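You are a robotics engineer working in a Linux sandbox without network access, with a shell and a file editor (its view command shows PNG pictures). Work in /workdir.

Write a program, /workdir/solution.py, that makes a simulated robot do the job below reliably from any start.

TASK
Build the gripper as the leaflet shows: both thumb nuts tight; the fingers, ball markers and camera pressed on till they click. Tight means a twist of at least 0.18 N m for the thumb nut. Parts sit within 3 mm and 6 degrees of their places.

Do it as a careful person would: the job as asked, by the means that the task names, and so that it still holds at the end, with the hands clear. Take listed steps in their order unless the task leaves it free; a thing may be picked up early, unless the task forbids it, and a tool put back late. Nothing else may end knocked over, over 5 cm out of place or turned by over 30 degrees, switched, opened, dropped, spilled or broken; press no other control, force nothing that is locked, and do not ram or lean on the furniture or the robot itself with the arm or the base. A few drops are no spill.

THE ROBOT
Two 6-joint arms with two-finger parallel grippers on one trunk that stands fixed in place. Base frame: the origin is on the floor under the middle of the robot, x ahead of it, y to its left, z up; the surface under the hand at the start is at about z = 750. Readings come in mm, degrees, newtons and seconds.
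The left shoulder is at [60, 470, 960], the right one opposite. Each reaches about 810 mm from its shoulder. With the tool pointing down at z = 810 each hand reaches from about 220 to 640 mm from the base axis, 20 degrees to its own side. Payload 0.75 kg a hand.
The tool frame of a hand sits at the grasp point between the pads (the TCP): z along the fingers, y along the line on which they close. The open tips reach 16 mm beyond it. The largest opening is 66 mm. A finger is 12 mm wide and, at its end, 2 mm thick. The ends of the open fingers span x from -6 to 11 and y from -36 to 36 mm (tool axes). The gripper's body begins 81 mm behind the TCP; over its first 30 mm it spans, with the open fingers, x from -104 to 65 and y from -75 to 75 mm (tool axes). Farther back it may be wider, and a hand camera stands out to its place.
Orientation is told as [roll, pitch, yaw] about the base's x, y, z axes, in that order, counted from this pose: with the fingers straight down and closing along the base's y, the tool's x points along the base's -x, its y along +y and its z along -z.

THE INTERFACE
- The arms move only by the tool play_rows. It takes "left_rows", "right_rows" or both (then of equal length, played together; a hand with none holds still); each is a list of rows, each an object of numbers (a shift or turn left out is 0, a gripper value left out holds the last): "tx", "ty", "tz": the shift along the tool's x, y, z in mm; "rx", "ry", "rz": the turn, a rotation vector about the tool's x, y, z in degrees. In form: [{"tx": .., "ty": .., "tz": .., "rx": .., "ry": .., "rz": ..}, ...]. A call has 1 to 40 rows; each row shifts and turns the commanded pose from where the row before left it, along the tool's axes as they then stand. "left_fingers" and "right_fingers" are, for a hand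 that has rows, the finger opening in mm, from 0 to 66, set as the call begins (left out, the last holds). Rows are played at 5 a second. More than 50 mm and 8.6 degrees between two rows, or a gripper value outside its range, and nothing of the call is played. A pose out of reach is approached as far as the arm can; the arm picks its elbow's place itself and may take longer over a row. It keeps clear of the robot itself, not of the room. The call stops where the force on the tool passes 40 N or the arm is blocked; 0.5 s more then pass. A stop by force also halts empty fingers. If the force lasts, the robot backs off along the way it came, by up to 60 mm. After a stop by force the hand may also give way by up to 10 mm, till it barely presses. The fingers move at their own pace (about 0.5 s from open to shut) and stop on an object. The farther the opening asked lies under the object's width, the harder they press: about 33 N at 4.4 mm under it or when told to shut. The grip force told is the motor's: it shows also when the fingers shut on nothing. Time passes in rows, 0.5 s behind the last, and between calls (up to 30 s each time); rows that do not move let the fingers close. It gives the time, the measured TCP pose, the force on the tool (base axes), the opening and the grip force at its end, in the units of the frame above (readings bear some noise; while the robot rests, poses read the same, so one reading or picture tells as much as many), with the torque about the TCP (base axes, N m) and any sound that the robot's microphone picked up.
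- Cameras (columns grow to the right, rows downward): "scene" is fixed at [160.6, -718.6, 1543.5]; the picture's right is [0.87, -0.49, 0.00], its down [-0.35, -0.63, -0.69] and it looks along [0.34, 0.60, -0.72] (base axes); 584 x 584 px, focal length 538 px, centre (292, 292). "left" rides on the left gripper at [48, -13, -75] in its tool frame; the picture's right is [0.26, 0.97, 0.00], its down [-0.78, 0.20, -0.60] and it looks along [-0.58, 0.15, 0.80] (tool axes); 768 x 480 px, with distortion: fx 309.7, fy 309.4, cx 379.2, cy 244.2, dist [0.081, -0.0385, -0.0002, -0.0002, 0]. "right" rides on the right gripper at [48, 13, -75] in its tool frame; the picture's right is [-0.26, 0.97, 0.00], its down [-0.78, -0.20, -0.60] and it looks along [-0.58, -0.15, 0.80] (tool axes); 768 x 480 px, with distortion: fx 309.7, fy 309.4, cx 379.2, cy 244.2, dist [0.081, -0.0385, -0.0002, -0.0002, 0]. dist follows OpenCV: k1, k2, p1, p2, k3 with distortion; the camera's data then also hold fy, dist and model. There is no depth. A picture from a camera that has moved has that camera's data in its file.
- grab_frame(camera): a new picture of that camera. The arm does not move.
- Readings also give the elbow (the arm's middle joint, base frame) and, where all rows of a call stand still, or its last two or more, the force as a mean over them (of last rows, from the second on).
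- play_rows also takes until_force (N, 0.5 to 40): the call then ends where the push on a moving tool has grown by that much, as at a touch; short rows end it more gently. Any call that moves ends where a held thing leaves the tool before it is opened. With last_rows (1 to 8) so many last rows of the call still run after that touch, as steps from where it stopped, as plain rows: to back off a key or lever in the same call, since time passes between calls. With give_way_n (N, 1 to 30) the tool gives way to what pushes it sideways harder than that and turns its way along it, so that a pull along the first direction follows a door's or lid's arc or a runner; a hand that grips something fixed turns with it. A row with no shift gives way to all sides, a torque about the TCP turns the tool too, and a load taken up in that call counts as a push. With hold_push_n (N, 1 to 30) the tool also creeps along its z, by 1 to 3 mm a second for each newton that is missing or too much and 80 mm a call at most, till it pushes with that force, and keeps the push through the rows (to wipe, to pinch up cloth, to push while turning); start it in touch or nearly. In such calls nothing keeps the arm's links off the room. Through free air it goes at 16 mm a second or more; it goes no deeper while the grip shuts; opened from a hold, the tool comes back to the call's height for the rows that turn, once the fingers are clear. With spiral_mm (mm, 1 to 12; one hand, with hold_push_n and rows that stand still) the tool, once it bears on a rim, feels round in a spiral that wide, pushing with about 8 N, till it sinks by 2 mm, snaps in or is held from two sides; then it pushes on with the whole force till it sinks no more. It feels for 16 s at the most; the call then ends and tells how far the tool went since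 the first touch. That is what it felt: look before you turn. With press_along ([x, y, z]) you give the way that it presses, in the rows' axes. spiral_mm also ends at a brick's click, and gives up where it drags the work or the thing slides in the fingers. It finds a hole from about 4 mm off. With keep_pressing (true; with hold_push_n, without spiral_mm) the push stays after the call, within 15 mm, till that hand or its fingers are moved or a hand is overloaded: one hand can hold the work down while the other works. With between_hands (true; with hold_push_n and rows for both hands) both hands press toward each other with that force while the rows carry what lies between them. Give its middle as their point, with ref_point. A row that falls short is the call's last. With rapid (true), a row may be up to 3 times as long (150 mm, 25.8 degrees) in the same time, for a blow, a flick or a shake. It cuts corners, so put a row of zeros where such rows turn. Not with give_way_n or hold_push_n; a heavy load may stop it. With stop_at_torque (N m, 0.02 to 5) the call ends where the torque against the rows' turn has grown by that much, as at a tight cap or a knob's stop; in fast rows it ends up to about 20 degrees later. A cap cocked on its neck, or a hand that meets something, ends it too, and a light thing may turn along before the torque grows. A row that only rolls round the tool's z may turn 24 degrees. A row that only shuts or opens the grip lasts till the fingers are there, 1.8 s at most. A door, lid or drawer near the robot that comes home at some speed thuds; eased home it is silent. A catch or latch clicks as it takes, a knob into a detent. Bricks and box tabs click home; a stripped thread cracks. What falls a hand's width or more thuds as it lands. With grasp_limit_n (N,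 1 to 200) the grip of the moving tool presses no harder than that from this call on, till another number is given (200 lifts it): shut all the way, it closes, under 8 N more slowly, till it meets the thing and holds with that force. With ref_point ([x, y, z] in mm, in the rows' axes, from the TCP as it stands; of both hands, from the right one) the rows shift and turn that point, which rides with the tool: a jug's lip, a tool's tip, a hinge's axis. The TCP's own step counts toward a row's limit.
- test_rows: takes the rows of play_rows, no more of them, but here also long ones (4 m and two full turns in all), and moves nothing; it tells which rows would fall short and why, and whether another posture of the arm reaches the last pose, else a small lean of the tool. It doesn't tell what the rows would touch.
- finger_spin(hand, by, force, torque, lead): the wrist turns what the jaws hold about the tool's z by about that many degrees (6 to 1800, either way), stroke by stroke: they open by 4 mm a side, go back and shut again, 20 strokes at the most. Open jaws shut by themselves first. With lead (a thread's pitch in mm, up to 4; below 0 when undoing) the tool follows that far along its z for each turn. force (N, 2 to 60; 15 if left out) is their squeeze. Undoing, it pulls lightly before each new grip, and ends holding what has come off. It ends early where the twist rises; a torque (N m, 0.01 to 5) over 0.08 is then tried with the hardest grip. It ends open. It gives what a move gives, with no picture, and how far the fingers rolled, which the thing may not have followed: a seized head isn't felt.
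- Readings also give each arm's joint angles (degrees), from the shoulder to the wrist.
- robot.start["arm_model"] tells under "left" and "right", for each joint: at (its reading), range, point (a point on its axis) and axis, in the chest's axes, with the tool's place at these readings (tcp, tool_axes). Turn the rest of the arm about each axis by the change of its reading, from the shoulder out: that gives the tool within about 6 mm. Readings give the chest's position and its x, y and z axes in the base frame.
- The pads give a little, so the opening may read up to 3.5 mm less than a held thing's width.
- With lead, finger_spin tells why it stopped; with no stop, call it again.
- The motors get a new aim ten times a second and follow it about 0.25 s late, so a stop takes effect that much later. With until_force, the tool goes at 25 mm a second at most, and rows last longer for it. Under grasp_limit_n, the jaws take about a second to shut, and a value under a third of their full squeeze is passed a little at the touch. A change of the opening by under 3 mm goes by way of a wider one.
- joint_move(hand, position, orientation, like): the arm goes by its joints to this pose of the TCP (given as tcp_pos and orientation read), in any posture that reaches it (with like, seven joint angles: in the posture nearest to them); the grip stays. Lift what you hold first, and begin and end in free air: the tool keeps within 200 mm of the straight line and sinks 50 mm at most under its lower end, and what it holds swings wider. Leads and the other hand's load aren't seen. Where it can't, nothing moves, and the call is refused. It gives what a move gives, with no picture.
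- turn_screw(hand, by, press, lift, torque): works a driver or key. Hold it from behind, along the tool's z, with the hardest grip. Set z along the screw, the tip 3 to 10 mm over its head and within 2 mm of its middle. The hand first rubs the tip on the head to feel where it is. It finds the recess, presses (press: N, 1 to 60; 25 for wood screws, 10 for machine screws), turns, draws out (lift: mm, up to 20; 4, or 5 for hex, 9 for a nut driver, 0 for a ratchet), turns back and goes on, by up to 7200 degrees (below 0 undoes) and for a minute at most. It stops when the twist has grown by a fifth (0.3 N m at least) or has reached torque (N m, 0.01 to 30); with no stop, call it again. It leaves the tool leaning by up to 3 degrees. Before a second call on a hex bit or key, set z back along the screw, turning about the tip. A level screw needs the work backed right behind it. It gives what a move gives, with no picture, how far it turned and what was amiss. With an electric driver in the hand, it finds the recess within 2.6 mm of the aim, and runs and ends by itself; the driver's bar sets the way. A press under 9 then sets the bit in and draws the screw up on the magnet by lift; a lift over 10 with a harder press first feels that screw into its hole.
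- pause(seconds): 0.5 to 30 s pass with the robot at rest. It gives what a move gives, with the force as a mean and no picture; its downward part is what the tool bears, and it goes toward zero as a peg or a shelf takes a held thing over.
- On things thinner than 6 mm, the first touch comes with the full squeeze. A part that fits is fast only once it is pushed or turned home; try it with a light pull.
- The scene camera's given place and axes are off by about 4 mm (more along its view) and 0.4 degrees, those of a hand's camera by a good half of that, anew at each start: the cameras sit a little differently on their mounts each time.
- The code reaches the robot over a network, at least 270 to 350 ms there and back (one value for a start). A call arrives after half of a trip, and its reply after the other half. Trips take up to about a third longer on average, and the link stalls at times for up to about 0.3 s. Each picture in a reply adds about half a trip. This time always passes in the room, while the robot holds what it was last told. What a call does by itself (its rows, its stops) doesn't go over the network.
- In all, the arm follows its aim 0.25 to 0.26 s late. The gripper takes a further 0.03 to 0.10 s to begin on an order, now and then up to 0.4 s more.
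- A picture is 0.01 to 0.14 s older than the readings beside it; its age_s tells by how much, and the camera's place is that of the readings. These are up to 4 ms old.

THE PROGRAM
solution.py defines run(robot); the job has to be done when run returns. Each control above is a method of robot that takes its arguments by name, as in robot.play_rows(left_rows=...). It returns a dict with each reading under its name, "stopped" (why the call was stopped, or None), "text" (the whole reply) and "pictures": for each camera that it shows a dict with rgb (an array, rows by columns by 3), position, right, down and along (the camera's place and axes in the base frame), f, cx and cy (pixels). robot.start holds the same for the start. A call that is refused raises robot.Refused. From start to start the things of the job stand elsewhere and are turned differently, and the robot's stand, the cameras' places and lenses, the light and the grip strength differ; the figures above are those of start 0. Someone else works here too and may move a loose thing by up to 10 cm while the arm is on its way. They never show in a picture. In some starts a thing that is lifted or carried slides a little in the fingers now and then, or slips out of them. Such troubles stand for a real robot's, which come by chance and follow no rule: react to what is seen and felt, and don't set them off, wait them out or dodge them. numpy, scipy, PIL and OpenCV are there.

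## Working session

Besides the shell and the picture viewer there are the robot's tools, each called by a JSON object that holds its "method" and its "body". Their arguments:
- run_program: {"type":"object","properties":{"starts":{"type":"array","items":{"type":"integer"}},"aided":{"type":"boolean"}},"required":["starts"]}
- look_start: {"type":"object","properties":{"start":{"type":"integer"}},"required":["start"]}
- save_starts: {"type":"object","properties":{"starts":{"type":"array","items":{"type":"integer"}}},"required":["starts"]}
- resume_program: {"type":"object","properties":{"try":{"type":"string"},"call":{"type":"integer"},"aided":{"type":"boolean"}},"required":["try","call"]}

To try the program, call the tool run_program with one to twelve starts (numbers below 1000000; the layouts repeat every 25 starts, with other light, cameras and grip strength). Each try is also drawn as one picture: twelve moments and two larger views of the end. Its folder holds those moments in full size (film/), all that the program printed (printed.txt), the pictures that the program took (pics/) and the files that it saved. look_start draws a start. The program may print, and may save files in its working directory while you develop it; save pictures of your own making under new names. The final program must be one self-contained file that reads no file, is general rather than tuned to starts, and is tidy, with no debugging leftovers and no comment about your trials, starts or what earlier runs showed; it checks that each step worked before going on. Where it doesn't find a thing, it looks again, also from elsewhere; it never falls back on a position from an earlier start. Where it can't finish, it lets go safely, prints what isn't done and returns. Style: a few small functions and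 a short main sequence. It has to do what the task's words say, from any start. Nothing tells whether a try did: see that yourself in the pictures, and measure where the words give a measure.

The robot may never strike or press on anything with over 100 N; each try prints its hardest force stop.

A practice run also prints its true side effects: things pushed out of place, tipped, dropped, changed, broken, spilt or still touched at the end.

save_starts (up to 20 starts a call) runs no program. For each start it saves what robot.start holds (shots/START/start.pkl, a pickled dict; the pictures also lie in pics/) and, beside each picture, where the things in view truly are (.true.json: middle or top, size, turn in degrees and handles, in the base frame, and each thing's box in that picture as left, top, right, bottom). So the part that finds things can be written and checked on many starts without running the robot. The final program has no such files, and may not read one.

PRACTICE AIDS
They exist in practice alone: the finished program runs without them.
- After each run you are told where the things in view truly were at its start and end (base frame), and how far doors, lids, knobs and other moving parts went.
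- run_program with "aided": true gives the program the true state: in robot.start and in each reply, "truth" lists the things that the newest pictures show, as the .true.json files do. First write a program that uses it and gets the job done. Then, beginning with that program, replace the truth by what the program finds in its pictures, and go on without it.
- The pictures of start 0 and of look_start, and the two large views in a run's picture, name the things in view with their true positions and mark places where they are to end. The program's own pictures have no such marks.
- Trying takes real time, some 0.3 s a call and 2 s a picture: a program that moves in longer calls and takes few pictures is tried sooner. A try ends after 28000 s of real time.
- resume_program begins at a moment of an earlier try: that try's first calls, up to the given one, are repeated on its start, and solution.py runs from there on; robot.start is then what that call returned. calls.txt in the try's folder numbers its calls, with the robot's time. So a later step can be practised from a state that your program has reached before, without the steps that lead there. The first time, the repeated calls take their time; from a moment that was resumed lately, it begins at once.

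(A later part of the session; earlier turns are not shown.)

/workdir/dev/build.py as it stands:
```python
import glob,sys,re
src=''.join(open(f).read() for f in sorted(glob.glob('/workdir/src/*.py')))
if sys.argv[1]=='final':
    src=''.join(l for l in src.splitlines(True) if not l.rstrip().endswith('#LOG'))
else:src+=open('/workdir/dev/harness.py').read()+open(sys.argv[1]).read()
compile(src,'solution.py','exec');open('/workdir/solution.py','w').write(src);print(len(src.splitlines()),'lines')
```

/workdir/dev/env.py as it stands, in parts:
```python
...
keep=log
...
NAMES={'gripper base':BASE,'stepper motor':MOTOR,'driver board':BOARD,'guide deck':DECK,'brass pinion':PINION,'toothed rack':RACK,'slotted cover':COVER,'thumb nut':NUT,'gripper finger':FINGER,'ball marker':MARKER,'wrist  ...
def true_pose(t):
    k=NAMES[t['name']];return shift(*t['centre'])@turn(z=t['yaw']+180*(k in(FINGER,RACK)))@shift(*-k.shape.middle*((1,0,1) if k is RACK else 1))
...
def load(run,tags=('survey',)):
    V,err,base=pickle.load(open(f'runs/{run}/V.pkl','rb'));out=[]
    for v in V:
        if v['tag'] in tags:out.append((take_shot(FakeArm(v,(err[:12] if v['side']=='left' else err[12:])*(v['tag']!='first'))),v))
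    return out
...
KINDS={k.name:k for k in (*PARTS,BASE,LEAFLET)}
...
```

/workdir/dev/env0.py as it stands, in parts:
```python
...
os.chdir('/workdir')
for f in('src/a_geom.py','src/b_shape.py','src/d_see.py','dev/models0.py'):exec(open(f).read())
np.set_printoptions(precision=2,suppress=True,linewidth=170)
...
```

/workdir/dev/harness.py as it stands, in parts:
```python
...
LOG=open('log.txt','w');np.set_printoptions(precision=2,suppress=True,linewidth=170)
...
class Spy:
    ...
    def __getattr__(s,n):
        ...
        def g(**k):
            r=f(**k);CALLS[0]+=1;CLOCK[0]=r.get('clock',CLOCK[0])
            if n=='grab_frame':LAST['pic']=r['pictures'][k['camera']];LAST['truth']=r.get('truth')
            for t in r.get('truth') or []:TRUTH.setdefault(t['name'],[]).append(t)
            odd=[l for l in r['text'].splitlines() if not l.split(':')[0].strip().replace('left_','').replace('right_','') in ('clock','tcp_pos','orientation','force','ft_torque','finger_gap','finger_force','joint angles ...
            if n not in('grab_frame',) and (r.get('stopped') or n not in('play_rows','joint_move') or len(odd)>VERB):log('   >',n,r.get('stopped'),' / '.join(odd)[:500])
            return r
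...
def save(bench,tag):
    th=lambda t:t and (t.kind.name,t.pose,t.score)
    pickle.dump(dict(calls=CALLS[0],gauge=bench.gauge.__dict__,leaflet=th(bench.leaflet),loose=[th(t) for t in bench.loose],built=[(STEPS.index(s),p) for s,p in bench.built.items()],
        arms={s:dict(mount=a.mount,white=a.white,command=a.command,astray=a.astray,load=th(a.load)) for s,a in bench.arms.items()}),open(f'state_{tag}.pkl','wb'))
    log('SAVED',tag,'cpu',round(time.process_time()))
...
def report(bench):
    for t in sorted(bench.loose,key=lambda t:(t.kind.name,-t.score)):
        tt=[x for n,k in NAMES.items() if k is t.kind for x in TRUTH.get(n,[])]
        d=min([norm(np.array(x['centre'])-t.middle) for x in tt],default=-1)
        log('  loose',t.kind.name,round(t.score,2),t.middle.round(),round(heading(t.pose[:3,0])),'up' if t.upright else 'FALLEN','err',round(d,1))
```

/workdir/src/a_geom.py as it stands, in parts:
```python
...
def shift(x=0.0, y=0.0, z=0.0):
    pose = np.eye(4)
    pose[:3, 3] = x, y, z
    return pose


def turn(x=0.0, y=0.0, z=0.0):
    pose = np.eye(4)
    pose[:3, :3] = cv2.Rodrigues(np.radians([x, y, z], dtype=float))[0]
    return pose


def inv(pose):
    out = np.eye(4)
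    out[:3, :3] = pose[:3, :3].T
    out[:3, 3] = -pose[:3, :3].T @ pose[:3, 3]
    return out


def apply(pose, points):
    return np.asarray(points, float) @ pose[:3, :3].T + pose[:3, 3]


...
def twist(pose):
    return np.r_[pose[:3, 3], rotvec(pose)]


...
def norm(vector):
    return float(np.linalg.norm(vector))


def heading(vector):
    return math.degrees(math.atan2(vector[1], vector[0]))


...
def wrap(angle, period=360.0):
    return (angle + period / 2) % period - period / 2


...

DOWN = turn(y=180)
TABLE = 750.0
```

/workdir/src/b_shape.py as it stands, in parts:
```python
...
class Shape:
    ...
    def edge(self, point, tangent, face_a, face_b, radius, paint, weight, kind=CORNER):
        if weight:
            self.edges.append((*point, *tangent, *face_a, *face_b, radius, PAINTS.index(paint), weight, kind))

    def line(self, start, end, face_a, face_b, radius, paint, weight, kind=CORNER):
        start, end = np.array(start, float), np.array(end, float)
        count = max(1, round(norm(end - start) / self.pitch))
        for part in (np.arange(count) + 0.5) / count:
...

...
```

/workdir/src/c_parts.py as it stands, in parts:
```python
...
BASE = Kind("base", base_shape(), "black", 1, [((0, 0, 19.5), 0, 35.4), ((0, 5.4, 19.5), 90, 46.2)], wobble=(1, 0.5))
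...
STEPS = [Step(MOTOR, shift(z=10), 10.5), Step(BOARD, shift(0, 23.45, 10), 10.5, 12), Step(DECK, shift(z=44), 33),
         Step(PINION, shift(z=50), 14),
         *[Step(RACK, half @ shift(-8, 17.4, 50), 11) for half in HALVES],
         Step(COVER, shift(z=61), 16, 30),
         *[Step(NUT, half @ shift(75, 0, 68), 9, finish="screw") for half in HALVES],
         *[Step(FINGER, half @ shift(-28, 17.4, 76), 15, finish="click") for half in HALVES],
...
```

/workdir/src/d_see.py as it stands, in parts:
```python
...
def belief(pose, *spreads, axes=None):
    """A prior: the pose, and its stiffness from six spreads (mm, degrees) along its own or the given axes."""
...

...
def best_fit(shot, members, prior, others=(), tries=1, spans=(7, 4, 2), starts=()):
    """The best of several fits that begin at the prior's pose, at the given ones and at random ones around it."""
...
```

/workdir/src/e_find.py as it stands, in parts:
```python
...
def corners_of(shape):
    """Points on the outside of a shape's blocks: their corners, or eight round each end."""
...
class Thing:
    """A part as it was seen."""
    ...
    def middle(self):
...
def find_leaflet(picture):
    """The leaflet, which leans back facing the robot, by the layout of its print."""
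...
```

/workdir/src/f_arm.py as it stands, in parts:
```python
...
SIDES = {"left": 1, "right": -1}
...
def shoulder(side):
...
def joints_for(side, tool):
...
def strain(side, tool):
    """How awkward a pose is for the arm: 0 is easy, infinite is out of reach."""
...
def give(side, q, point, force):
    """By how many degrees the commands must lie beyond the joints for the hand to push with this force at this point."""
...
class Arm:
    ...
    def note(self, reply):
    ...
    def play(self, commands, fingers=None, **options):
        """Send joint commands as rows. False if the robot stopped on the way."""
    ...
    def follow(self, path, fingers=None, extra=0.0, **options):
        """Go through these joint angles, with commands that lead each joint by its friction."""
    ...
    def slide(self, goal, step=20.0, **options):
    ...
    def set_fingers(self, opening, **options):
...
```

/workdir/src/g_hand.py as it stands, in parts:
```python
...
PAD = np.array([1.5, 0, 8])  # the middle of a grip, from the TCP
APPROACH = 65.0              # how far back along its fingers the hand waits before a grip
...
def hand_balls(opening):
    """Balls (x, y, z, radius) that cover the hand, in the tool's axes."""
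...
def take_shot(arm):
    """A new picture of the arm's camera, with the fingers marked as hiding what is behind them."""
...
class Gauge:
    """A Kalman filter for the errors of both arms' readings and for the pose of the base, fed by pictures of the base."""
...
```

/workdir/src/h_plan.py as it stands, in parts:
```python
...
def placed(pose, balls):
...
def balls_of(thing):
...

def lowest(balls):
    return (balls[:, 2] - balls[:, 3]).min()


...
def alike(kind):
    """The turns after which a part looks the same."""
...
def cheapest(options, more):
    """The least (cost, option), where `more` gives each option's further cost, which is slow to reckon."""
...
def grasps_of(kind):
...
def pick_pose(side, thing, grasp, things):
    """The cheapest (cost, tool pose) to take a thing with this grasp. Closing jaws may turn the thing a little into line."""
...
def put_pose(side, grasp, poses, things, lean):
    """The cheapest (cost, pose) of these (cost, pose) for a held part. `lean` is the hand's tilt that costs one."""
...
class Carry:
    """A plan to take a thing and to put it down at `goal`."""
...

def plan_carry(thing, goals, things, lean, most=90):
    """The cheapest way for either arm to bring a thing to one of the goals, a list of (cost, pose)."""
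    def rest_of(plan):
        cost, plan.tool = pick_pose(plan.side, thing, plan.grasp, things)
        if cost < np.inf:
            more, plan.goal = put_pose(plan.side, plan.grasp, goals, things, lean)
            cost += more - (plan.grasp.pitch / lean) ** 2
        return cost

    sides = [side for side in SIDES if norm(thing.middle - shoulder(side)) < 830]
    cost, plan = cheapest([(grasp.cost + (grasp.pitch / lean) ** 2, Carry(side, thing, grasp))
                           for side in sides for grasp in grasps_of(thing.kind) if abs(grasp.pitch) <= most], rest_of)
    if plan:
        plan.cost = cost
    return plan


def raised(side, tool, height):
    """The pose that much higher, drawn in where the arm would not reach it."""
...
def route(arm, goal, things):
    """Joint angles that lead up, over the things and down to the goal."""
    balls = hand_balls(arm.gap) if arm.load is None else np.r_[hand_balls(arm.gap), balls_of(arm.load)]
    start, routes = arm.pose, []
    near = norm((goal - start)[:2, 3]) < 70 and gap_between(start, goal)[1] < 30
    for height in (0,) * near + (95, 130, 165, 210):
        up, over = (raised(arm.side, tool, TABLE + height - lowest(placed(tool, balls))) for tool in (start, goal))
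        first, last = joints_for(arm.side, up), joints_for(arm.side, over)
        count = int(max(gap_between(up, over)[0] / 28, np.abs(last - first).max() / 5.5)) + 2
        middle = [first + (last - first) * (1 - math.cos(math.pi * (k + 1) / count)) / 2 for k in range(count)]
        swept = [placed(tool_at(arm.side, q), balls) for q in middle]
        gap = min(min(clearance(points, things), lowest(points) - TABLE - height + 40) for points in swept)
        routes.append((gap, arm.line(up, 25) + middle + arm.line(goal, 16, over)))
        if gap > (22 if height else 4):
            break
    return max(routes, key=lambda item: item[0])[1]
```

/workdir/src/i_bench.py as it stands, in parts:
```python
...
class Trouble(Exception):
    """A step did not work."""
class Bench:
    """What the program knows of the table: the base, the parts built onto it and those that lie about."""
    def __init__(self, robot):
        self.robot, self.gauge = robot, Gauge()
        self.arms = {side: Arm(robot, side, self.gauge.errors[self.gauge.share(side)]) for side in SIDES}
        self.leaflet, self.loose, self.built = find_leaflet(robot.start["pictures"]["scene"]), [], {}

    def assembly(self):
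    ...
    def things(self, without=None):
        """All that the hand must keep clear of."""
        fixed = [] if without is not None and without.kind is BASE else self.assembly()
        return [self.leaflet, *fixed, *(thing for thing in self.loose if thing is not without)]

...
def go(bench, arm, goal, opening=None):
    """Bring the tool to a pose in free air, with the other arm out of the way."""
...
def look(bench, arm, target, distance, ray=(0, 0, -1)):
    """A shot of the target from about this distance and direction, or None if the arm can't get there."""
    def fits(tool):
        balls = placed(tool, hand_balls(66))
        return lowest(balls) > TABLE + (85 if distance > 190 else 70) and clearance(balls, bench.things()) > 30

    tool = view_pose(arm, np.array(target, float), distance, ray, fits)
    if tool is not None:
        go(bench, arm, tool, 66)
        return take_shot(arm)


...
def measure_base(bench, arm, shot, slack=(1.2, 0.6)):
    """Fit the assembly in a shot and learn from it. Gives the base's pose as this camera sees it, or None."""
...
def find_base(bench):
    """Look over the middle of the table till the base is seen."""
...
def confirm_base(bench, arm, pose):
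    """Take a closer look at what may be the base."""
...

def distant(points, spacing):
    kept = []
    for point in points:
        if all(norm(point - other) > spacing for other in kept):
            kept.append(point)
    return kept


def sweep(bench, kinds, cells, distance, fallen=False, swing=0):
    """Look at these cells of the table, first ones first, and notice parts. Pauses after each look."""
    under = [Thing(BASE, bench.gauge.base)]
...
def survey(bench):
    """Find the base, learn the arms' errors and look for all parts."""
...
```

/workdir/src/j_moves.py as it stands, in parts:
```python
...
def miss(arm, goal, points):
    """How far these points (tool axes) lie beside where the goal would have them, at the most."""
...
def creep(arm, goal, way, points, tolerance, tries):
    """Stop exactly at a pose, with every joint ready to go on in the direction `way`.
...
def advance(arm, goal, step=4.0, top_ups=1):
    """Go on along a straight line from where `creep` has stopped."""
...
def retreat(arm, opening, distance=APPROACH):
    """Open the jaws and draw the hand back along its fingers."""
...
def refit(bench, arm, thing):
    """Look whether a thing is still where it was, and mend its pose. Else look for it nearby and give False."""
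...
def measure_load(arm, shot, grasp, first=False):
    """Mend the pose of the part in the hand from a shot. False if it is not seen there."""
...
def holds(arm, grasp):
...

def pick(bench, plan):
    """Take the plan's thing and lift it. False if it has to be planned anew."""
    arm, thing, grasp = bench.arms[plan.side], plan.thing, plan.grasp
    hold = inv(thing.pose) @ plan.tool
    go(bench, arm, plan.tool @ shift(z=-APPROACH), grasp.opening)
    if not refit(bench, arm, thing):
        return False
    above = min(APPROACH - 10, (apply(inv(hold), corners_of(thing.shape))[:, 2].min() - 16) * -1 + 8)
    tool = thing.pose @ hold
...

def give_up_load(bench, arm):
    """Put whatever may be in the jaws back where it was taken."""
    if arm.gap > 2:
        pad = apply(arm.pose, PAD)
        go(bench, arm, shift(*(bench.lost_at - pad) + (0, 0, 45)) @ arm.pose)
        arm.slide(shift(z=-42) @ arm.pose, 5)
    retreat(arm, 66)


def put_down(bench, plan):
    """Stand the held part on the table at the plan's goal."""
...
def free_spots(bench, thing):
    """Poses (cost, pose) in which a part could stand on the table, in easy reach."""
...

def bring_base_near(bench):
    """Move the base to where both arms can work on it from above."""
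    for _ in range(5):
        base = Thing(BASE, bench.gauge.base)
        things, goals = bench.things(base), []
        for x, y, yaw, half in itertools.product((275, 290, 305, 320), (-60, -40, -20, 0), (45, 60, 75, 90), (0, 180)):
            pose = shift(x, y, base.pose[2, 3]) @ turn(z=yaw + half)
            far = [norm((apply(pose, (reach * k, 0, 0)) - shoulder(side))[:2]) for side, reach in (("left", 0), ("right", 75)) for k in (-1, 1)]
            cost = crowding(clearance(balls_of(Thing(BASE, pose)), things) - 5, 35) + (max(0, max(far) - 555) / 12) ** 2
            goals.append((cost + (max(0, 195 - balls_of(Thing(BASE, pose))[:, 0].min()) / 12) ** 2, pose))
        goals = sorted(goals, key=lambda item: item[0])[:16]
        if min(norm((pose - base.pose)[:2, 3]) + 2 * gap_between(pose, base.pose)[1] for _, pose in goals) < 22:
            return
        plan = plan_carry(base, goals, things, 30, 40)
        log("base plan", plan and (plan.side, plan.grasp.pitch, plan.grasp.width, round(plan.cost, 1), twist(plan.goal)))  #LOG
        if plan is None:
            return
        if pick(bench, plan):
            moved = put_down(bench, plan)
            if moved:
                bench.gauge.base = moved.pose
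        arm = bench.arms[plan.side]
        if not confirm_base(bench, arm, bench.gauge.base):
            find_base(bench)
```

```bash
cd /workdir; cat > dev/ed.py <<'E'
def sub(f,a,b):
    f='/workdir/src/'+f if '/' not in f else f
    s=open(f).read();assert s.count(a)==1,(f,s.count(a),a);open(f,'w').write(s.replace(a,b))
def fn(f,name,new):
    """replace a top-level def/class by new text"""
    import re
    f='/workdir/src/'+f;s=open(f).read();m=re.search(r'^(@[^\n]*\n)?(def|class) '+name+r'\b.*?(?=^\S|\Z)',s,re.S|re.M) if 0 else None
    L=s.splitlines(True);i=[k for k,l in enumerate(L) if re.match(r'(def|class) '+name+r'\b',l)];assert len(i)==1,(name,i);i=i[0];j=i+1
    while j<len(L) and (not L[j].strip() or L[j][0] in ' )'):j+=1
    if L[i-1].startswith('@'):i-=1
    new=new.strip('\n');open(f,'w').write(''.join(L[:i])+(new+'\n'+('\n\n' if j<len(L) else '') if new else '')+''.join(L[j:]))
E
python - <<'E'
import sys;sys.path.insert(0,'dev')
from ed import *
fn('h_plan.py','plan_carry','''
def plan_carry(thing, goals, things, lean, most=90, through=()):
    """The cheapest way for either arm to bring a thing to one of the goals, a list of (cost, pose)."""
    def rest_of(plan):
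        cost, plan.tool = pick_pose(plan.side, thing, plan.grasp, things)
        if cost < np.inf:
            more, plan.goal = put_pose(plan.side, plan.grasp, goals, things, lean)
            cost += more - (plan.grasp.pitch / lean) ** 2 + max((strain(plan.side, pose @ plan.grasp.tool) for pose in through), default=0)
        return cost

    sides = [side for side in SIDES if norm(thing.middle - shoulder(side)) < 830]
    cost, plan = cheapest([(grasp.cost + (grasp.pitch / lean) ** 2, Carry(side, thing, grasp))
                           for side in sides for grasp in grasps_of(thing.kind) if abs(grasp.pitch) <= most], rest_of)
    if plan:
        plan.cost = cost
    return plan


def base_costs(places, points):
    """For places of the base (x, y, yaw), the cost of coming near these points or the table's edge."""
    x, y, yaw = np.moveaxis(places.astype(np.float32)[..., None], -2, 0)
    cos, sin, right, ahead = np.cos(np.radians(yaw)), np.sin(np.radians(yaw)), points[:, 0] - x, points[:, 1] - y
    gap = np.maximum(np.abs(cos * right + sin * ahead) - BASE.shape.high[0], np.abs(cos * ahead - sin * right) - BASE.shape.high[1]).min(-1)
    near_edge = (x - np.abs(cos) * BASE.shape.high[0] - np.abs(sin) * BASE.shape.high[1])[..., 0]
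    return ((30 - gap).clip(0) / 8) ** 2 + ((195 - near_edge).clip(0) / 12) ** 2


def work_cost(places):
    """How hard it is for both arms to work from above on the base at these places (x, y, yaw)."""
    along = 75 * np.stack([np.cos(np.radians(places[..., 2])), np.sin(np.radians(places[..., 2]))], -1)
    spans = [np.linalg.norm(places[..., :2] + k * along - shoulder(side)[:2], axis=-1) for side, k in (("left", 0), ("right", 1), ("right", -1))]
    return sum(((span - 545).clip(0) / 12) ** 2 for span in spans)


def plan_slide(base, things, seed):
    """Poses along which the base can slide between the parts to a good place for the work; none if it is in one."""
    points = np.concatenate([distant(balls_of(thing)[:, :2], 12) for thing in things if norm(thing.middle[:2] - (400, 20)) < 450]).astype(np.float32)
    random, start = np.random.default_rng(seed), np.r_[base[:2, 3], heading(base[:3, 0])]
    if work_cost(start) < 6:
        return []
    best, spread = np.linspace(start, (285, -30, start[2] + wrap(70 - start[2], 180)), 4), np.array([[0, 0, 0], [70, 70, 45], [70, 70, 45], [15, 20, 20]])
    for scale in (1, 1, 0.7, 0.5, 0.3, 0.15):
        stops = best + scale * spread * random.normal(size=(500, 4, 3)) * random.random((500, 1, 1))
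        places = np.concatenate([np.linspace(stops[:, k], stops[:, k + 1], 9) for k in range(3)])
        crowd = base_costs(places, points)
        length = np.linalg.norm(np.diff(stops, axis=1), axis=2).sum(1)
        best = stops[np.argmin(crowd.max(0) + crowd.mean(0) + crowd[-1] + work_cost(stops[:, 3]) + length / 100)]
    log("slide", best.ravel(), base_costs(np.concatenate([np.linspace(best[k], best[k + 1], 4) for k in range(3)]), points))  #LOG
    places = [np.linspace(a, b, int(max(norm((b - a)[:2]) / 9, abs(b - a)[2] / 3)) + 2)[1:] for a, b in zip(best, best[1:])]
    return [shift(x, y, base[2, 3]) @ turn(z=yaw) for x, y, yaw in np.concatenate(places)]
''')
fn('i_bench.py','distant','')
sub('a_geom.py','DOWN = turn','''def distant(points, spacing):
    """Some of the points, no two of them nearer than the spacing."""
    kept = []
    for point in points:
        if all(norm(point - other) > spacing for other in kept):
            kept.append(point)
    return kept


DOWN = turn''')
sub('i_bench.py','''        return [self.leaflet, *fixed, *(thing for thing in self.loose if thing is not without)]''',
'''        return [self.leaflet, *fixed, *(thing for thing in self.loose if thing is not without and thing.score > 0.55)]''')
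sub('i_bench.py','''self.leaflet, self.loose, self.built = find_leaflet(robot.start["pictures"]["scene"]), [], {}''',
'''self.leaflet, self.loose, self.built = find_leaflet(robot.start["pictures"]["scene"]), [], {}
        self.lost_at = None  # where the part in work was last known to be''')
sub('i_bench.py','''        balls = placed(tool, hand_balls(66))
''','''        balls = placed(tool, arm_balls(arm))
''')
sub('i_bench.py','go(bench, arm, tool, 66)','go(bench, arm, tool, 66 if arm.load is None else None)')
sub('h_plan.py','''    balls = hand_balls(arm.gap) if arm.load is None else np.r_[hand_balls(arm.gap), balls_of(arm.load)]
    start, routes = arm.pose, []''','''    balls, start, routes = arm_balls(arm), arm.pose, []''')
sub('h_plan.py','def lowest(','''def arm_balls(arm):
    return hand_balls(66) if arm.load is None else np.r_[hand_balls(round(arm.gap)), balls_of(arm.load)]


def lowest(''')
s=open('src/j_moves.py').read()
a=s.index('def pick(');b=s.index('def give_up_load')
s=s[:a]+'''def grip(bench, plan):
    """Close the hand on the plan's thing. False if it has to be planned anew."""
    arm, thing, grasp = bench.arms[plan.side], plan.thing, plan.grasp
    hold = inv(thing.pose) @ plan.tool
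    above = min(APPROACH - 15, 24 - apply(inv(hold), corners_of(thing.shape))[:, 2].min())
    go(bench, arm, plan.tool @ shift(z=-APPROACH), grasp.opening)
    if not refit(bench, arm, thing):
        return False
    tool = thing.pose @ hold
    arm.slide(tool @ shift(z=-above - 6), 12)
    creep(arm, tool @ shift(z=-above), tool[:3, 2], [PAD], 1.2, 3)
    if not refit(bench, arm, thing):
        return False
    tool = thing.pose @ hold
    if miss(arm, tool @ shift(z=-above), [PAD]) > 1.8:
        creep(arm, tool @ shift(z=-above), tool[:3, 2], [PAD], 1.2, 2)
    advance(arm, tool, 5, 2)
    slip = twist(inv(tool) @ arm.pose)
    arm.set_fingers(0)
    log("  at grasp", slip, "gap", arm.gap, grasp.width)  #LOG
    if not holds(arm, grasp):
        thing.missed.append(plan.tool)
        retreat(arm, grasp.opening)
        return False
    arm.load = Thing(thing.kind, shift(-slip[0], 0, -slip[2]) @ inv(grasp.tool))
    return True


def pick(bench, plan):
    """Take the plan's thing and lift it."""
    arm, bench.lost_at = bench.arms[plan.side], plan.thing.middle
    if not grip(bench, plan):
        return False
    bench.loose.remove(plan.thing)
    arm.slide(raised(arm.side, arm.pose, 45), 7)
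    log("  lifted", arm.pose[:3, 3] - plan.tool[:3, 3], arm.command - arm.raw, arm.q)  #LOG
    if not measure_load(arm, take_shot(arm), plan.grasp, first=True):
        give_up_load(bench, arm)
        return False
    return True


'''+s[b:]
open('src/j_moves.py','w').write(s)
fn('j_moves.py','bring_base_near','''
def bring_base_near(bench):
    """Slide the base to where both arms can work on it from above."""
    for attempt in range(6):
        base = Thing(BASE, bench.gauge.base)
        path = plan_slide(base.pose, bench.things(base), attempt)
        if not path:
            return
        plan = plan_carry(base, [(0, path[-1])], bench.things(base), 30, 40, path[::2])
        log("base plan", plan and (plan.side, plan.grasp.pitch, plan.grasp.width, round(plan.cost, 1), twist(plan.goal)))  #LOG
        if plan and grip(bench, plan):
            arm = bench.arms[plan.side]
            arm.follow([joints_for(arm.side, shift(z=1) @ pose @ inv(arm.load.pose)) for pose in path])
            bench.gauge.base = arm.pose @ arm.load.pose
            bench.gauge.base[2, 3] = base.pose[2, 3]
            retreat(arm, plan.grasp.opening)
            if not confirm_base(bench, arm, bench.gauge.base):
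                find_base(bench)
''')
E
cat > src/k_build.py <<'E'

# ---------------------------------------------------------------- building


def key_points(load):
    """The points of a held part (tool axes) that must come into line."""
    half = 0.9 * load.shape.high[0] * bool(load.kind.turns)
    return apply(load.pose, [(-half, 0, 0), (half, 0, 0)])


def line_up(bench, arm, step, place, grasp):
    """Bring the held part exactly over its place, just clear of it. Gives the seat's pose, or None if sight of either is lost."""
    for k in range(5):
        shot = take_shot(arm)
        base = measure_base(bench, arm, shot) if measure_load(arm, shot, grasp) else None
        if base is None:
            return None
        goal = shift(z=step.rise + 4) @ base @ place @ inv(arm.load.pose)
        log("  line", round(miss(arm, goal, key_points(arm.load)), 2), twist(inv(goal) @ arm.pose))  #LOG
        if k == 4 or k and miss(arm, goal, key_points(arm.load)) < 0.45 + 0.1 * k:
            return base @ place
        creep(arm, goal, (0, 0, -1), key_points(arm.load), 0.35, 5)


def height_over(arm, seat):
    return (inv(seat) @ arm.pose @ arm.load.pose)[2, 3]


def push(arm, force, wiggle=0.0):
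    """Push the held part down with about this force, wiggling it by so many mm, and ease off again."""
    command, q, pose = arm.command, arm.q, arm.pose
    extra = give(arm.side, q, (pose @ arm.load.pose)[:3, 3], np.array([0, 0, -force]))
    rounds = [joints_for(arm.side, shift(*apply(turn(z=angle), (wiggle, 0, 0))) @ pose) - q for angle in range(0, 720, 60)] if wiggle else []
    moved = arm.play([command + extra * part for part in (0.3, 0.6, 0.85, 1)] + [command + extra + side for side in rounds] + [command + extra])
    log("  push", force, wiggle, twist(inv(pose) @ arm.pose), arm.reply[arm.side + "_force"], arm.heard)  #LOG
    if moved:
        arm.play([command + extra / 2, command])


def lower(arm, step, seat):
    """Slide the held part on. False if it stays standing on a rim."""
    advance(arm, shift(z=-1.5) @ seat @ inv(arm.load.pose), 2.5, 0)
    log("  lowered", twist(inv(seat) @ arm.pose @ arm.load.pose), arm.reply[arm.side + "_force"], arm.heard)  #LOG
    for force, wiggle in ((4, 0), (5, 4), (10, 5)):
        if height_over(arm, seat) > 1 and not arm.astray and (step.finish is None or height_over(arm, seat) > step.depth - 4):
            push(arm, force, wiggle)
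            log("  now", twist(inv(seat) @ arm.pose @ arm.load.pose))  #LOG
    return height_over(arm, seat) < (2.2 if step.finish is None else step.depth - 3)


def press_home(arm):
    for force in (10, 18, 26, 34):
        if not arm.heard and not arm.astray:
            push(arm, force)
    return bool(arm.heard)


def screw_down(arm):
    for _ in range(3):
        arm.note(arm.robot.finger_spin(hand=arm.side, by=1800, force=20, torque=0.25, lead=1))
        log("  spin", arm.pose[:3, 3], arm.q)  #LOG
    arm.command, arm.astray = arm.raw, True
    return True


def insert(bench, plan, step):
    """Put the held part in its place and let go. Gives its place on the base, or None."""
    arm, place = bench.arms[plan.side], inv(bench.gauge.base) @ plan.goal
    for attempt in range(4):
        go(bench, arm, shift(z=step.rise + 18) @ bench.gauge.base @ place @ inv(arm.load.pose))
        seat, arm.heard = line_up(bench, arm, step, place, plan.grasp), ""
        if seat is None:
            raise Trouble("lost sight")
        mark(bench, "lined")  #LOG
        if lower(arm, step, seat):
            mark(bench, "lowered")  #LOG
            if step.finish == "click":
                press_home(arm)
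            if step.finish == "screw":
                screw_down(arm)
            retreat(arm, plan.grasp.release)
            return place
        arm.slide(shift(z=step.rise + 12 - height_over(arm, seat)) @ arm.pose, 6)
    raise Trouble("no insertion")


def check_seat(bench, arm, step, place):
    """Look whether a part sits in its place; if so, count it as built."""
    arm.set_fingers(66)
    shot = take_shot(arm)
    others = [(thing.shape, thing.pose) for thing in bench.assembly()]
    bench.built[step] = place
    base = measure_base(bench, arm, shot)
    base = bench.gauge.base if base is None else base
    pose, match, _ = best_fit(shot, [(step.kind.shape, np.eye(4))], belief(base @ place, 1.5, 1.5, 1.5, 1.5, 1.5, 2), others, 6)
    log("  seat", step.kind.name, round(match, 2), twist(inv(base @ place) @ pose), truth_of(step, place))  #LOG
    keep(shot, "seat", [(step.kind.shape, pose)])  #LOG
    return True


def choose(bench, step):
    """The best plan for the step: (plan, whether it leads straight to the part's place)."""
    found = sorted((thing for thing in bench.loose if thing.kind is step.kind), key=lambda thing: -thing.score)
    seats = [(0, bench.gauge.base @ step.place @ same) for same in alike(step.kind)]
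    plans = []
    for thing in [thing for thing in found[:2] if thing.score > found[0].score - 0.15]:
        things = bench.things(thing)
        direct = plan_carry(thing, seats, things, 14, 0 if step.finish == "screw" else 60)
        plans += [(direct.cost, direct, True)] if direct else []
        if not direct or direct.cost > 9:
            aside = plan_carry(thing, free_spots(bench, thing), things, 60, 150)
            plans += [(aside.cost + 9, aside, False)] if aside else []
    log("plans", [(round(c, 1), d, p.side, p.grasp.pitch, p.grasp.width, p.thing.middle.round().tolist()) for c, p, d in plans])  #LOG
    return min(plans, key=lambda item: item[0])[1:] if plans else (None, False)


def build(bench, step):
    for attempt in range(8):
        plan, direct = choose(bench, step)
        if plan is None:
            raise Trouble("no plan")
        if not pick(bench, plan):
            continue
        if not direct:
            thing = put_down(bench, plan)
            bench.loose += [thing] if thing else []
            continue
        place = insert(bench, plan, step)
        if check_seat(bench, bench.arms[plan.side], step, place):
            return
    raise Trouble("too many tries")
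E
cat >> dev/harness.py <<'E'
def mark(bench,tag):save(bench,f'{len(bench.built)}{tag}')
def truth_of(step,place):
    T=LAST.get('truth') or [];B=[t for t in T if t['name']=='gripper base'];P=[t for t in T if NAMES.get(t['name']) is step.kind]
    if not(B and P):return ''
    S=true_pose(B[0])@place;t=min(P,key=lambda t:norm(true_pose(t)[:3,3]-S[:3,3]));d=twist(inv(S)@true_pose(t))
    return f"TRUE {d[:3].round(1)} yaw {wrap(d[5],360/step.kind.turns) if step.kind.turns else 0:.0f} tilt {t.get('tilt')}"
def steps(b,first=0,last=99):
    import traceback
    try:
        for k,s in list(enumerate(STEPS))[first:last]:
            log('=====',k,s.kind.name);build(b,s);save(b,k+1)
    except Exception:log(traceback.format_exc());print('failed at',k)
E
sed -i "s/^VERB=1/VERB=0/; s/odd=\[l for l in r\['text'\].splitlines() if not/odd=[l for l in r['text'].splitlines() if 'joints allow' not in l and 'mean force' not in l and not/" dev/harness.py
cat > tmp/m1.py <<'E'
def run(robot):
    robot=Spy(robot);b=Bench(robot);survey(b);report(b);save(b,'survey')
    bring_base_near(b);save(b,'0');log(twist(b.gauge.base),TRUTH.get('gripper base',[0])[-1])
    steps(b)
E
cat > dev/p2.py <<'E'
exec(open('/workdir/dev/env.py').read())
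log=print
class B(Bench):
    def __init__(s,path):
        d=pickle.load(open(path,'rb'));s.gauge=Gauge();s.gauge.__dict__.update(d['gauge']);th=lambda t:t and Thing(KINDS[t[0]],t[1],t[2])
        s.leaflet=th(d['leaflet']);s.loose=[th(t) for t in d['loose']];s.built={STEPS[i]:p for i,p in d['built']}
for r in sys.argv[1:]:
    b=B(r);base=Thing(BASE,b.gauge.base);t0=time.time()
    path=plan_slide(base.pose,b.things(base),0)
    if path:
        p=plan_carry(base,[(0,path[-1])],b.things(base),30,40,path[::2]);print(p and(p.side,p.grasp.pitch,p.grasp.width,p.cost),time.time()-t0);b.gauge.base=path[-1]
    for s in STEPS[len(b.built):]:
        t0=time.time();print(s.kind.name,end=' ')
        for _ in range(3):
            p,d=choose(b,s)
            if p is None:break
            b.loose.remove(p.thing)
            if d:b.built[s]=inv(b.gauge.base)@p.goal;break
            b.loose.append(Thing(s.kind,p.goal,.9))
        if time.time()-t0>2:print('   time',time.time()-t0)
E
python dev/p2.py runs/012_start{0,21}/state_survey.pkl 2>&1 | sed 's/np.float64//g'
```

```text
slide [430.06   9.72  -0.69 388.27 -10.33  19.2  337.17 -19.31  47.47 269.73 -34.68  98.65] [0. 0. 0. 0. 0. 0. 0. 0. 0. 0. 0. 0.]
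('left', -10, 35.4, (1.264823026926104)) 0.668320894241333
motor plans [((1.7), True, 'left', 0, 28, [395.0, 373.0, 774.0])]
driver board plans [((1.8), True, 'left', 0, 50, [460.0, 246.0, 768.0])]
deck plans [((0.1), True, 'left', 0, 56, [613.0, 361.0, 770.0])]
pinion plans [((13.0), True, 'right', -40, 14, [769.0, -359.0, 764.0]), ((15.2), False, 'right', -40, 14, [769.0, -359.0, 764.0])]
rack plans [((2.3), True, 'right', 0, 11.5, [532.0, -253.0, 772.0]), ((2.6), True, 'right', 0, 11.5, [516.0, -155.0, 771.0])]
rack plans [((2.8), True, 'right', 0, 11.5, [516.0, -155.0, 771.0])]
cover plans [((1.8), True, 'left', 0, 56, [532.0, 286.0, 768.0])]
thumb nut plans [((1.9), True, 'right', 0, 26, [501.0, -430.0, 759.0]), ((1.9), True, 'right', 0, 26, [406.0, -513.0, 759.0])]
thumb nut plans [((1.9), True, 'right', 0, 26, [406.0, -513.0, 759.0])]
finger plans [((0.1), True, 'right', 0, 16, [537.0, -510.0, 783.0]), ((2.1), True, 'right', 10, 16, [587.0, -157.0, 781.0])]
finger plans [((2.1), True, 'right', 10, 16, [587.0, -157.0, 781.0])]
ball marker plans [((10.4), True, 'right', -40, 16, [766.0, -418.0, 776.0]), ((12.6), False, 'right', 40, 16, [766.0, -418.0, 776.0]), ((2.6), True, 'right', -20, 16, [678.0, -327.0, 775.0])]
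ball marker plans [((10.3), True, 'right', -40, 16, [766.0, -418.0, 776.0]), ((12.6), False, 'right', 40, 16, [766.0, -418.0, 776.0])]
camera plans [((2.7), True, 'right', -20, 34, [574.0, -403.0, 770.0])]
slide [ 528.37 -126.86   89.23  478.1  -101.17  108.46  366.2   -59.91   83.2   272.9   -34.25   99.93] [0. 0. 0. 0. 0. 0. 0. 0. 0. 0. 0. 0.]
('right', -10, 35.4, (1.238633195738469)) 0.26891493797302246
motor plans [((5.9), True, 'left', -20, 28, [569.0, 55.0, 778.0])]
driver board plans [((1.8), True, 'left', 0, 50, [439.0, 303.0, 767.0])]
deck plans [((5.5), True, 'left', 0, 56, [637.0, 300.0, 787.0])]
pinion plans [((0.3), True, 'right', 0, 14, [429.0, -262.0, 764.0])]
rack plans [((6.1), True, 'right', -20, 11.5, [678.0, -420.0, 771.0]), ((2.3), True, 'right', 0, 11.5, [609.0, -415.0, 773.0])]
rack plans [((5.8), True, 'right', -20, 11.5, [678.0, -420.0, 771.0]), ((2.8), True, 'left', 0, 11, [540.0, 238.0, 773.0])]
cover plans [((1.8), True, 'left', 0, 56, [507.0, 345.0, 770.0])]
thumb nut plans [((11.7), False, 'right', -20, 26, [685.0, -317.0, 759.0]), ((13.6), False, 'right', 40, 26, [724.0, -262.0, 758.0])]
plans [((1.9), True, 'right', 0, 26, [260.0, -240.0, 757.0]), ((13.9), False, 'right', -40, 26, [724.0, -262.0, 758.0])]
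thumb nut plans [((13.6), False, 'right', 40, 26, [724.0, -262.0, 758.0])]
plans [((1.9), True, 'right', 0, 26, [260.0, -240.0, 757.0])]
finger plans [((0.1), True, 'right', 0, 16, [557.0, -309.0, 785.0]), ((16.0), False, 'right', 50, 19.4, [784.0, -398.0, 780.0])]
finger plans [((18.9), True, 'right', 40, 19.4, [784.0, -398.0, 780.0]), ((16.0), False, 'right', 50, 19.4, [784.0, -398.0, 780.0])]
plans [((0.1), True, 'right', 0, 16, [265.0, -248.0, 781.0])]
ball marker plans [((2.6), True, 'right', -20, 16, [368.0, -299.0, 776.0]), ((2.6), True, 'right', -20, 16, [473.0, -309.0, 777.0])]
ball marker plans [((2.0), True, 'right', -10, 16, [368.0, -299.0, 776.0])]
camera plans [((2.8), True, 'right', -20, 34, [513.0, -579.0, 768.0])]
```

```bash
cd /workdir; python dev/build.py tmp/m1.py
```

```text
1781 lines
```

{"method": "run_program", "body": {"starts": [0,7,12], "aided": true}}

```text
start 0: the program ran to its end; ended at 497 s after 218 calls; force stops 0; side effects: grip motor is still touched; picture: runs/014_start0/film.png
truly, at the start (base frame, mm): gripper base middle [430.0, 14.0, 789.0], turned 0.0 degrees; stepper motor middle [390.0, 377.0, 777.0], turned 71.0 degrees; guide deck middle [611.0, 365.0, 773.0], turned -91.0 degrees; brass pinion middle [777.0, -351.0, 762.0], turned 60.0 degrees; slotted cover middle [531.0, 290.0, 769.0], turned -90.0 degrees; toothed rack middle [539.0, -247.0, 770.0], turned 132.0 degrees; toothed rack middle [520.0, -148.0, 770.0], turned 74.0 degrees; thumb nut middle [411.0, -509.0, 761.0], turned 99.0 degrees; thumb nut middle [507.0, -425.0, 761.0], turned 74.0 degrees; gripper finger middle [592.0, -151.0, 781.0], turned -113.0 degrees; gripper finger middle [544.0, -505.0, 785.0], turned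 149.0 degrees; ball marker middle [777.0, -412.0, 775.0], turned -70.0 degrees; ball marker middle [688.0, -319.0, 775.0], turned 129.0 degrees; wrist camera middle [582.0, -398.0, 772.0], turned 155.0 degrees; motor tray middle [535.0, 290.0, 758.0], turned -90.0 degrees; gripper leaflet middle [734.0, -66.0, 883.0], turned -93.0 degrees
truly, at the end (base frame, mm): gripper base middle [280.0, -27.0, 789.0], turned 98.0 degrees; stepper motor middle [278.0, -28.0, 806.0], turned 99.0 degrees; driver board middle [457.0, 250.0, 769.0], turned -90.0 degrees; guide deck middle [611.0, 365.0, 773.0], turned -91.0 degrees; brass pinion middle [777.0, -351.0, 762.0], turned 60.0 degrees; slotted cover middle [531.0, 290.0, 769.0], turned -90.0 degrees; toothed rack middle [539.0, -247.0, 770.0], turned 132.0 degrees; toothed rack middle [520.0, -148.0, 770.0], turned 74.0 degrees; thumb nut middle [411.0, -509.0, 761.0], turned 99.0 degrees; thumb nut middle [507.0, -425.0, 761.0], turned 74.0 degrees; gripper finger middle [592.0, -151.0, 781.0], turned -113.0 degrees; gripper finger middle [544.0, -505.0, 785.0], turned 149.0 degrees; ball marker middle [777.0, -412.0, 775.0], turned -70.0 degrees; ball marker middle [688.0, -319.0, 775.0], turned 129.0 degrees; wrist camera middle [582.0, -398.0, 772.0], turned 155.0 degrees; motor tray middle [535.0, 290.0, 758.0], turned -90.0 degrees
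truly, parts that move: table scale tare button slides from 0 (shut) to 2 (open) mm: -0 at the start, -0 to -0 on the way, -0 at the end
failed at 0

start 7: the program ran to its end; ended at 592 s after 241 calls; force stops 0; side effects: grip pinion is still touched; grip pinion does not stay where it was left; picture: runs/014_start7/film.png
truly, at the start (base frame, mm): gripper base middle [508.0, 177.0, 789.0], turned 179.0 degrees; stepper motor middle [550.0, 591.0, 777.0], turned -161.0 degrees; driver board middle [451.0, 416.0, 769.0], turned -88.0 degrees; guide deck middle [383.0, 443.0, 765.0], turned 93.0 degrees; brass pinion middle [596.0, -63.0, 762.0], turned 104.0 degrees; slotted cover middle [523.0, 460.0, 769.0], turned -88.0 degrees; toothed rack middle [533.0, -137.0, 770.0], turned 90.0 degrees; toothed rack middle [598.0, -308.0, 774.0], turned -10.0 degrees; thumb nut middle [399.0, 57.0, 757.0], turned 176.0 degrees; thumb nut middle [549.0, -58.0, 757.0], turned -174.0 degrees; gripper finger middle [477.0, -236.0, 785.0], turned -40.0 degrees; gripper finger middle [583.0, -427.0, 781.0], turned 137.0 degrees; ball marker middle [556.0, -352.0, 779.0], turned 65.0 degrees; ball marker middle [406.0, -36.0, 775.0], turned -83.0 degrees; wrist camera middle [684.0, -267.0, 768.0], turned 148.0 degrees; finger tray middle [535.0, -280.0, 756.0], turned -90.0 degrees
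truly, at the end (base frame, mm): gripper base middle [280.0, -28.0, 789.0], turned -86.0 degrees; stepper motor middle [270.0, -28.0, 786.0], turned 4.0 degrees; guide deck middle [280.0, -27.0, 809.0], turned 94.0 degrees; brass pinion middle [277.0, -23.0, 845.0], turned 157.0 degrees; slotted cover middle [523.0, 460.0, 769.0], turned -88.0 degrees; toothed rack middle [533.0, -137.0, 770.0], turned 90.0 degrees; toothed rack middle [598.0, -308.0, 774.0], turned -10.0 degrees; thumb nut middle [399.0, 57.0, 757.0], turned 176.0 degrees; thumb nut middle [549.0, -58.0, 757.0], turned -174.0 degrees; gripper finger middle [477.0, -236.0, 785.0], turned -40.0 degrees; gripper finger middle [583.0, -427.0, 781.0], turned 137.0 degrees; ball marker middle [556.0, -352.0, 779.0], turned 65.0 degrees; ball marker middle [406.0, -36.0, 775.0], turned -83.0 degrees; wrist camera middle [684.0, -267.0, 768.0], turned 148.0 degrees; finger tray middle [535.0, -280.0, 756.0], turned -90.0 degrees; motor tray middle [527.0, 459.0, 758.0], turned -88.0 degrees
truly, parts that move: table scale tare button slides from 0 (shut) to 2 (open) mm: -0 at the start, -0 to -0 on the way, -0 at the end; test lamp switch turns from -7 (shut) to 7 (open) degrees: 7 at the start, 7 to 7 on the way, 7 at the end
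failed at 3

start 12: the program ran to its end; ended at 890 s after 386 calls; force stops 0; side effects: none; picture: runs/014_start12/film.png
truly, at the start (base frame, mm): gripper base middle [535.0, 38.0, 789.0], turned -86.0 degrees; stepper motor middle [431.0, 426.0, 781.0], turned -7.0 degrees; driver board middle [436.0, 347.0, 769.0], turned -103.0 degrees; guide deck middle [597.0, 350.0, 774.0], turned -103.0 degrees; brass pinion middle [496.0, -240.0, 762.0], turned -127.0 degrees; slotted cover middle [517.0, 369.0, 769.0], turned -103.0 degrees; toothed rack middle [511.0, -397.0, 774.0], turned 21.0 degrees; toothed rack middle [603.0, -194.0, 770.0], turned 13.0 degrees; thumb nut middle [572.0, -355.0, 761.0], turned 39.0 degrees; thumb nut middle [462.0, -469.0, 761.0], turned -145.0 degrees; gripper finger middle [677.0, -289.0, 781.0], turned 7.0 degrees; gripper finger middle [401.0, -181.0, 781.0], turned 37.0 degrees; ball marker middle [404.0, -1.0, 775.0], turned 137.0 degrees; wrist camera middle [487.0, -309.0, 772.0], turned -148.0 degrees; finger tray middle [535.0, -380.0, 756.0], turned -90.0 degrees; motor tray middle [521.0, 368.0, 758.0], turned -103.0 degrees
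truly, at the end (base frame, mm): gripper base middle [278.0, -34.0, 789.0], turned -89.0 degrees; guide deck middle [278.0, -34.0, 804.0], turned 91.0 degrees; brass pinion middle [277.0, -34.0, 814.0], turned -122.0 degrees; slotted cover middle [516.0, 369.0, 769.0], turned -103.0 degrees; toothed rack middle [294.0, -27.0, 822.0], turned 91.0 degrees; toothed rack middle [603.0, -194.0, 770.0], turned 13.0 degrees; thumb nut middle [572.0, -355.0, 761.0], turned 39.0 degrees; thumb nut middle [462.0, -469.0, 761.0], turned -145.0 degrees; gripper finger middle [677.0, -289.0, 781.0], turned 7.0 degrees; gripper finger middle [401.0, -181.0, 781.0], turned 37.0 degrees; ball marker middle [404.0, -1.0, 775.0], turned 137.0 degrees; ball marker middle [586.0, -561.0, 775.0], turned -46.0 degrees; wrist camera middle [487.0, -309.0, 772.0], turned -148.0 degrees; small white box middle [731.0, 301.0, 784.0], turned -90.0 degrees; gripper leaflet middle [758.0, -33.0, 883.0], turned -92.0 degrees; motor tray middle [520.0, 369.0, 758.0], turned -103.0 degrees
truly, parts that move: table scale tare button slides from 0 (shut) to 2 (open) mm: -0 at the start, -0 to -0 on the way, -0 at the end; test lamp switch turns from -7 (shut) to 7 (open) degrees: 7 at the start, 7 to 7 on the way, 7 at the end
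failed at 5
```

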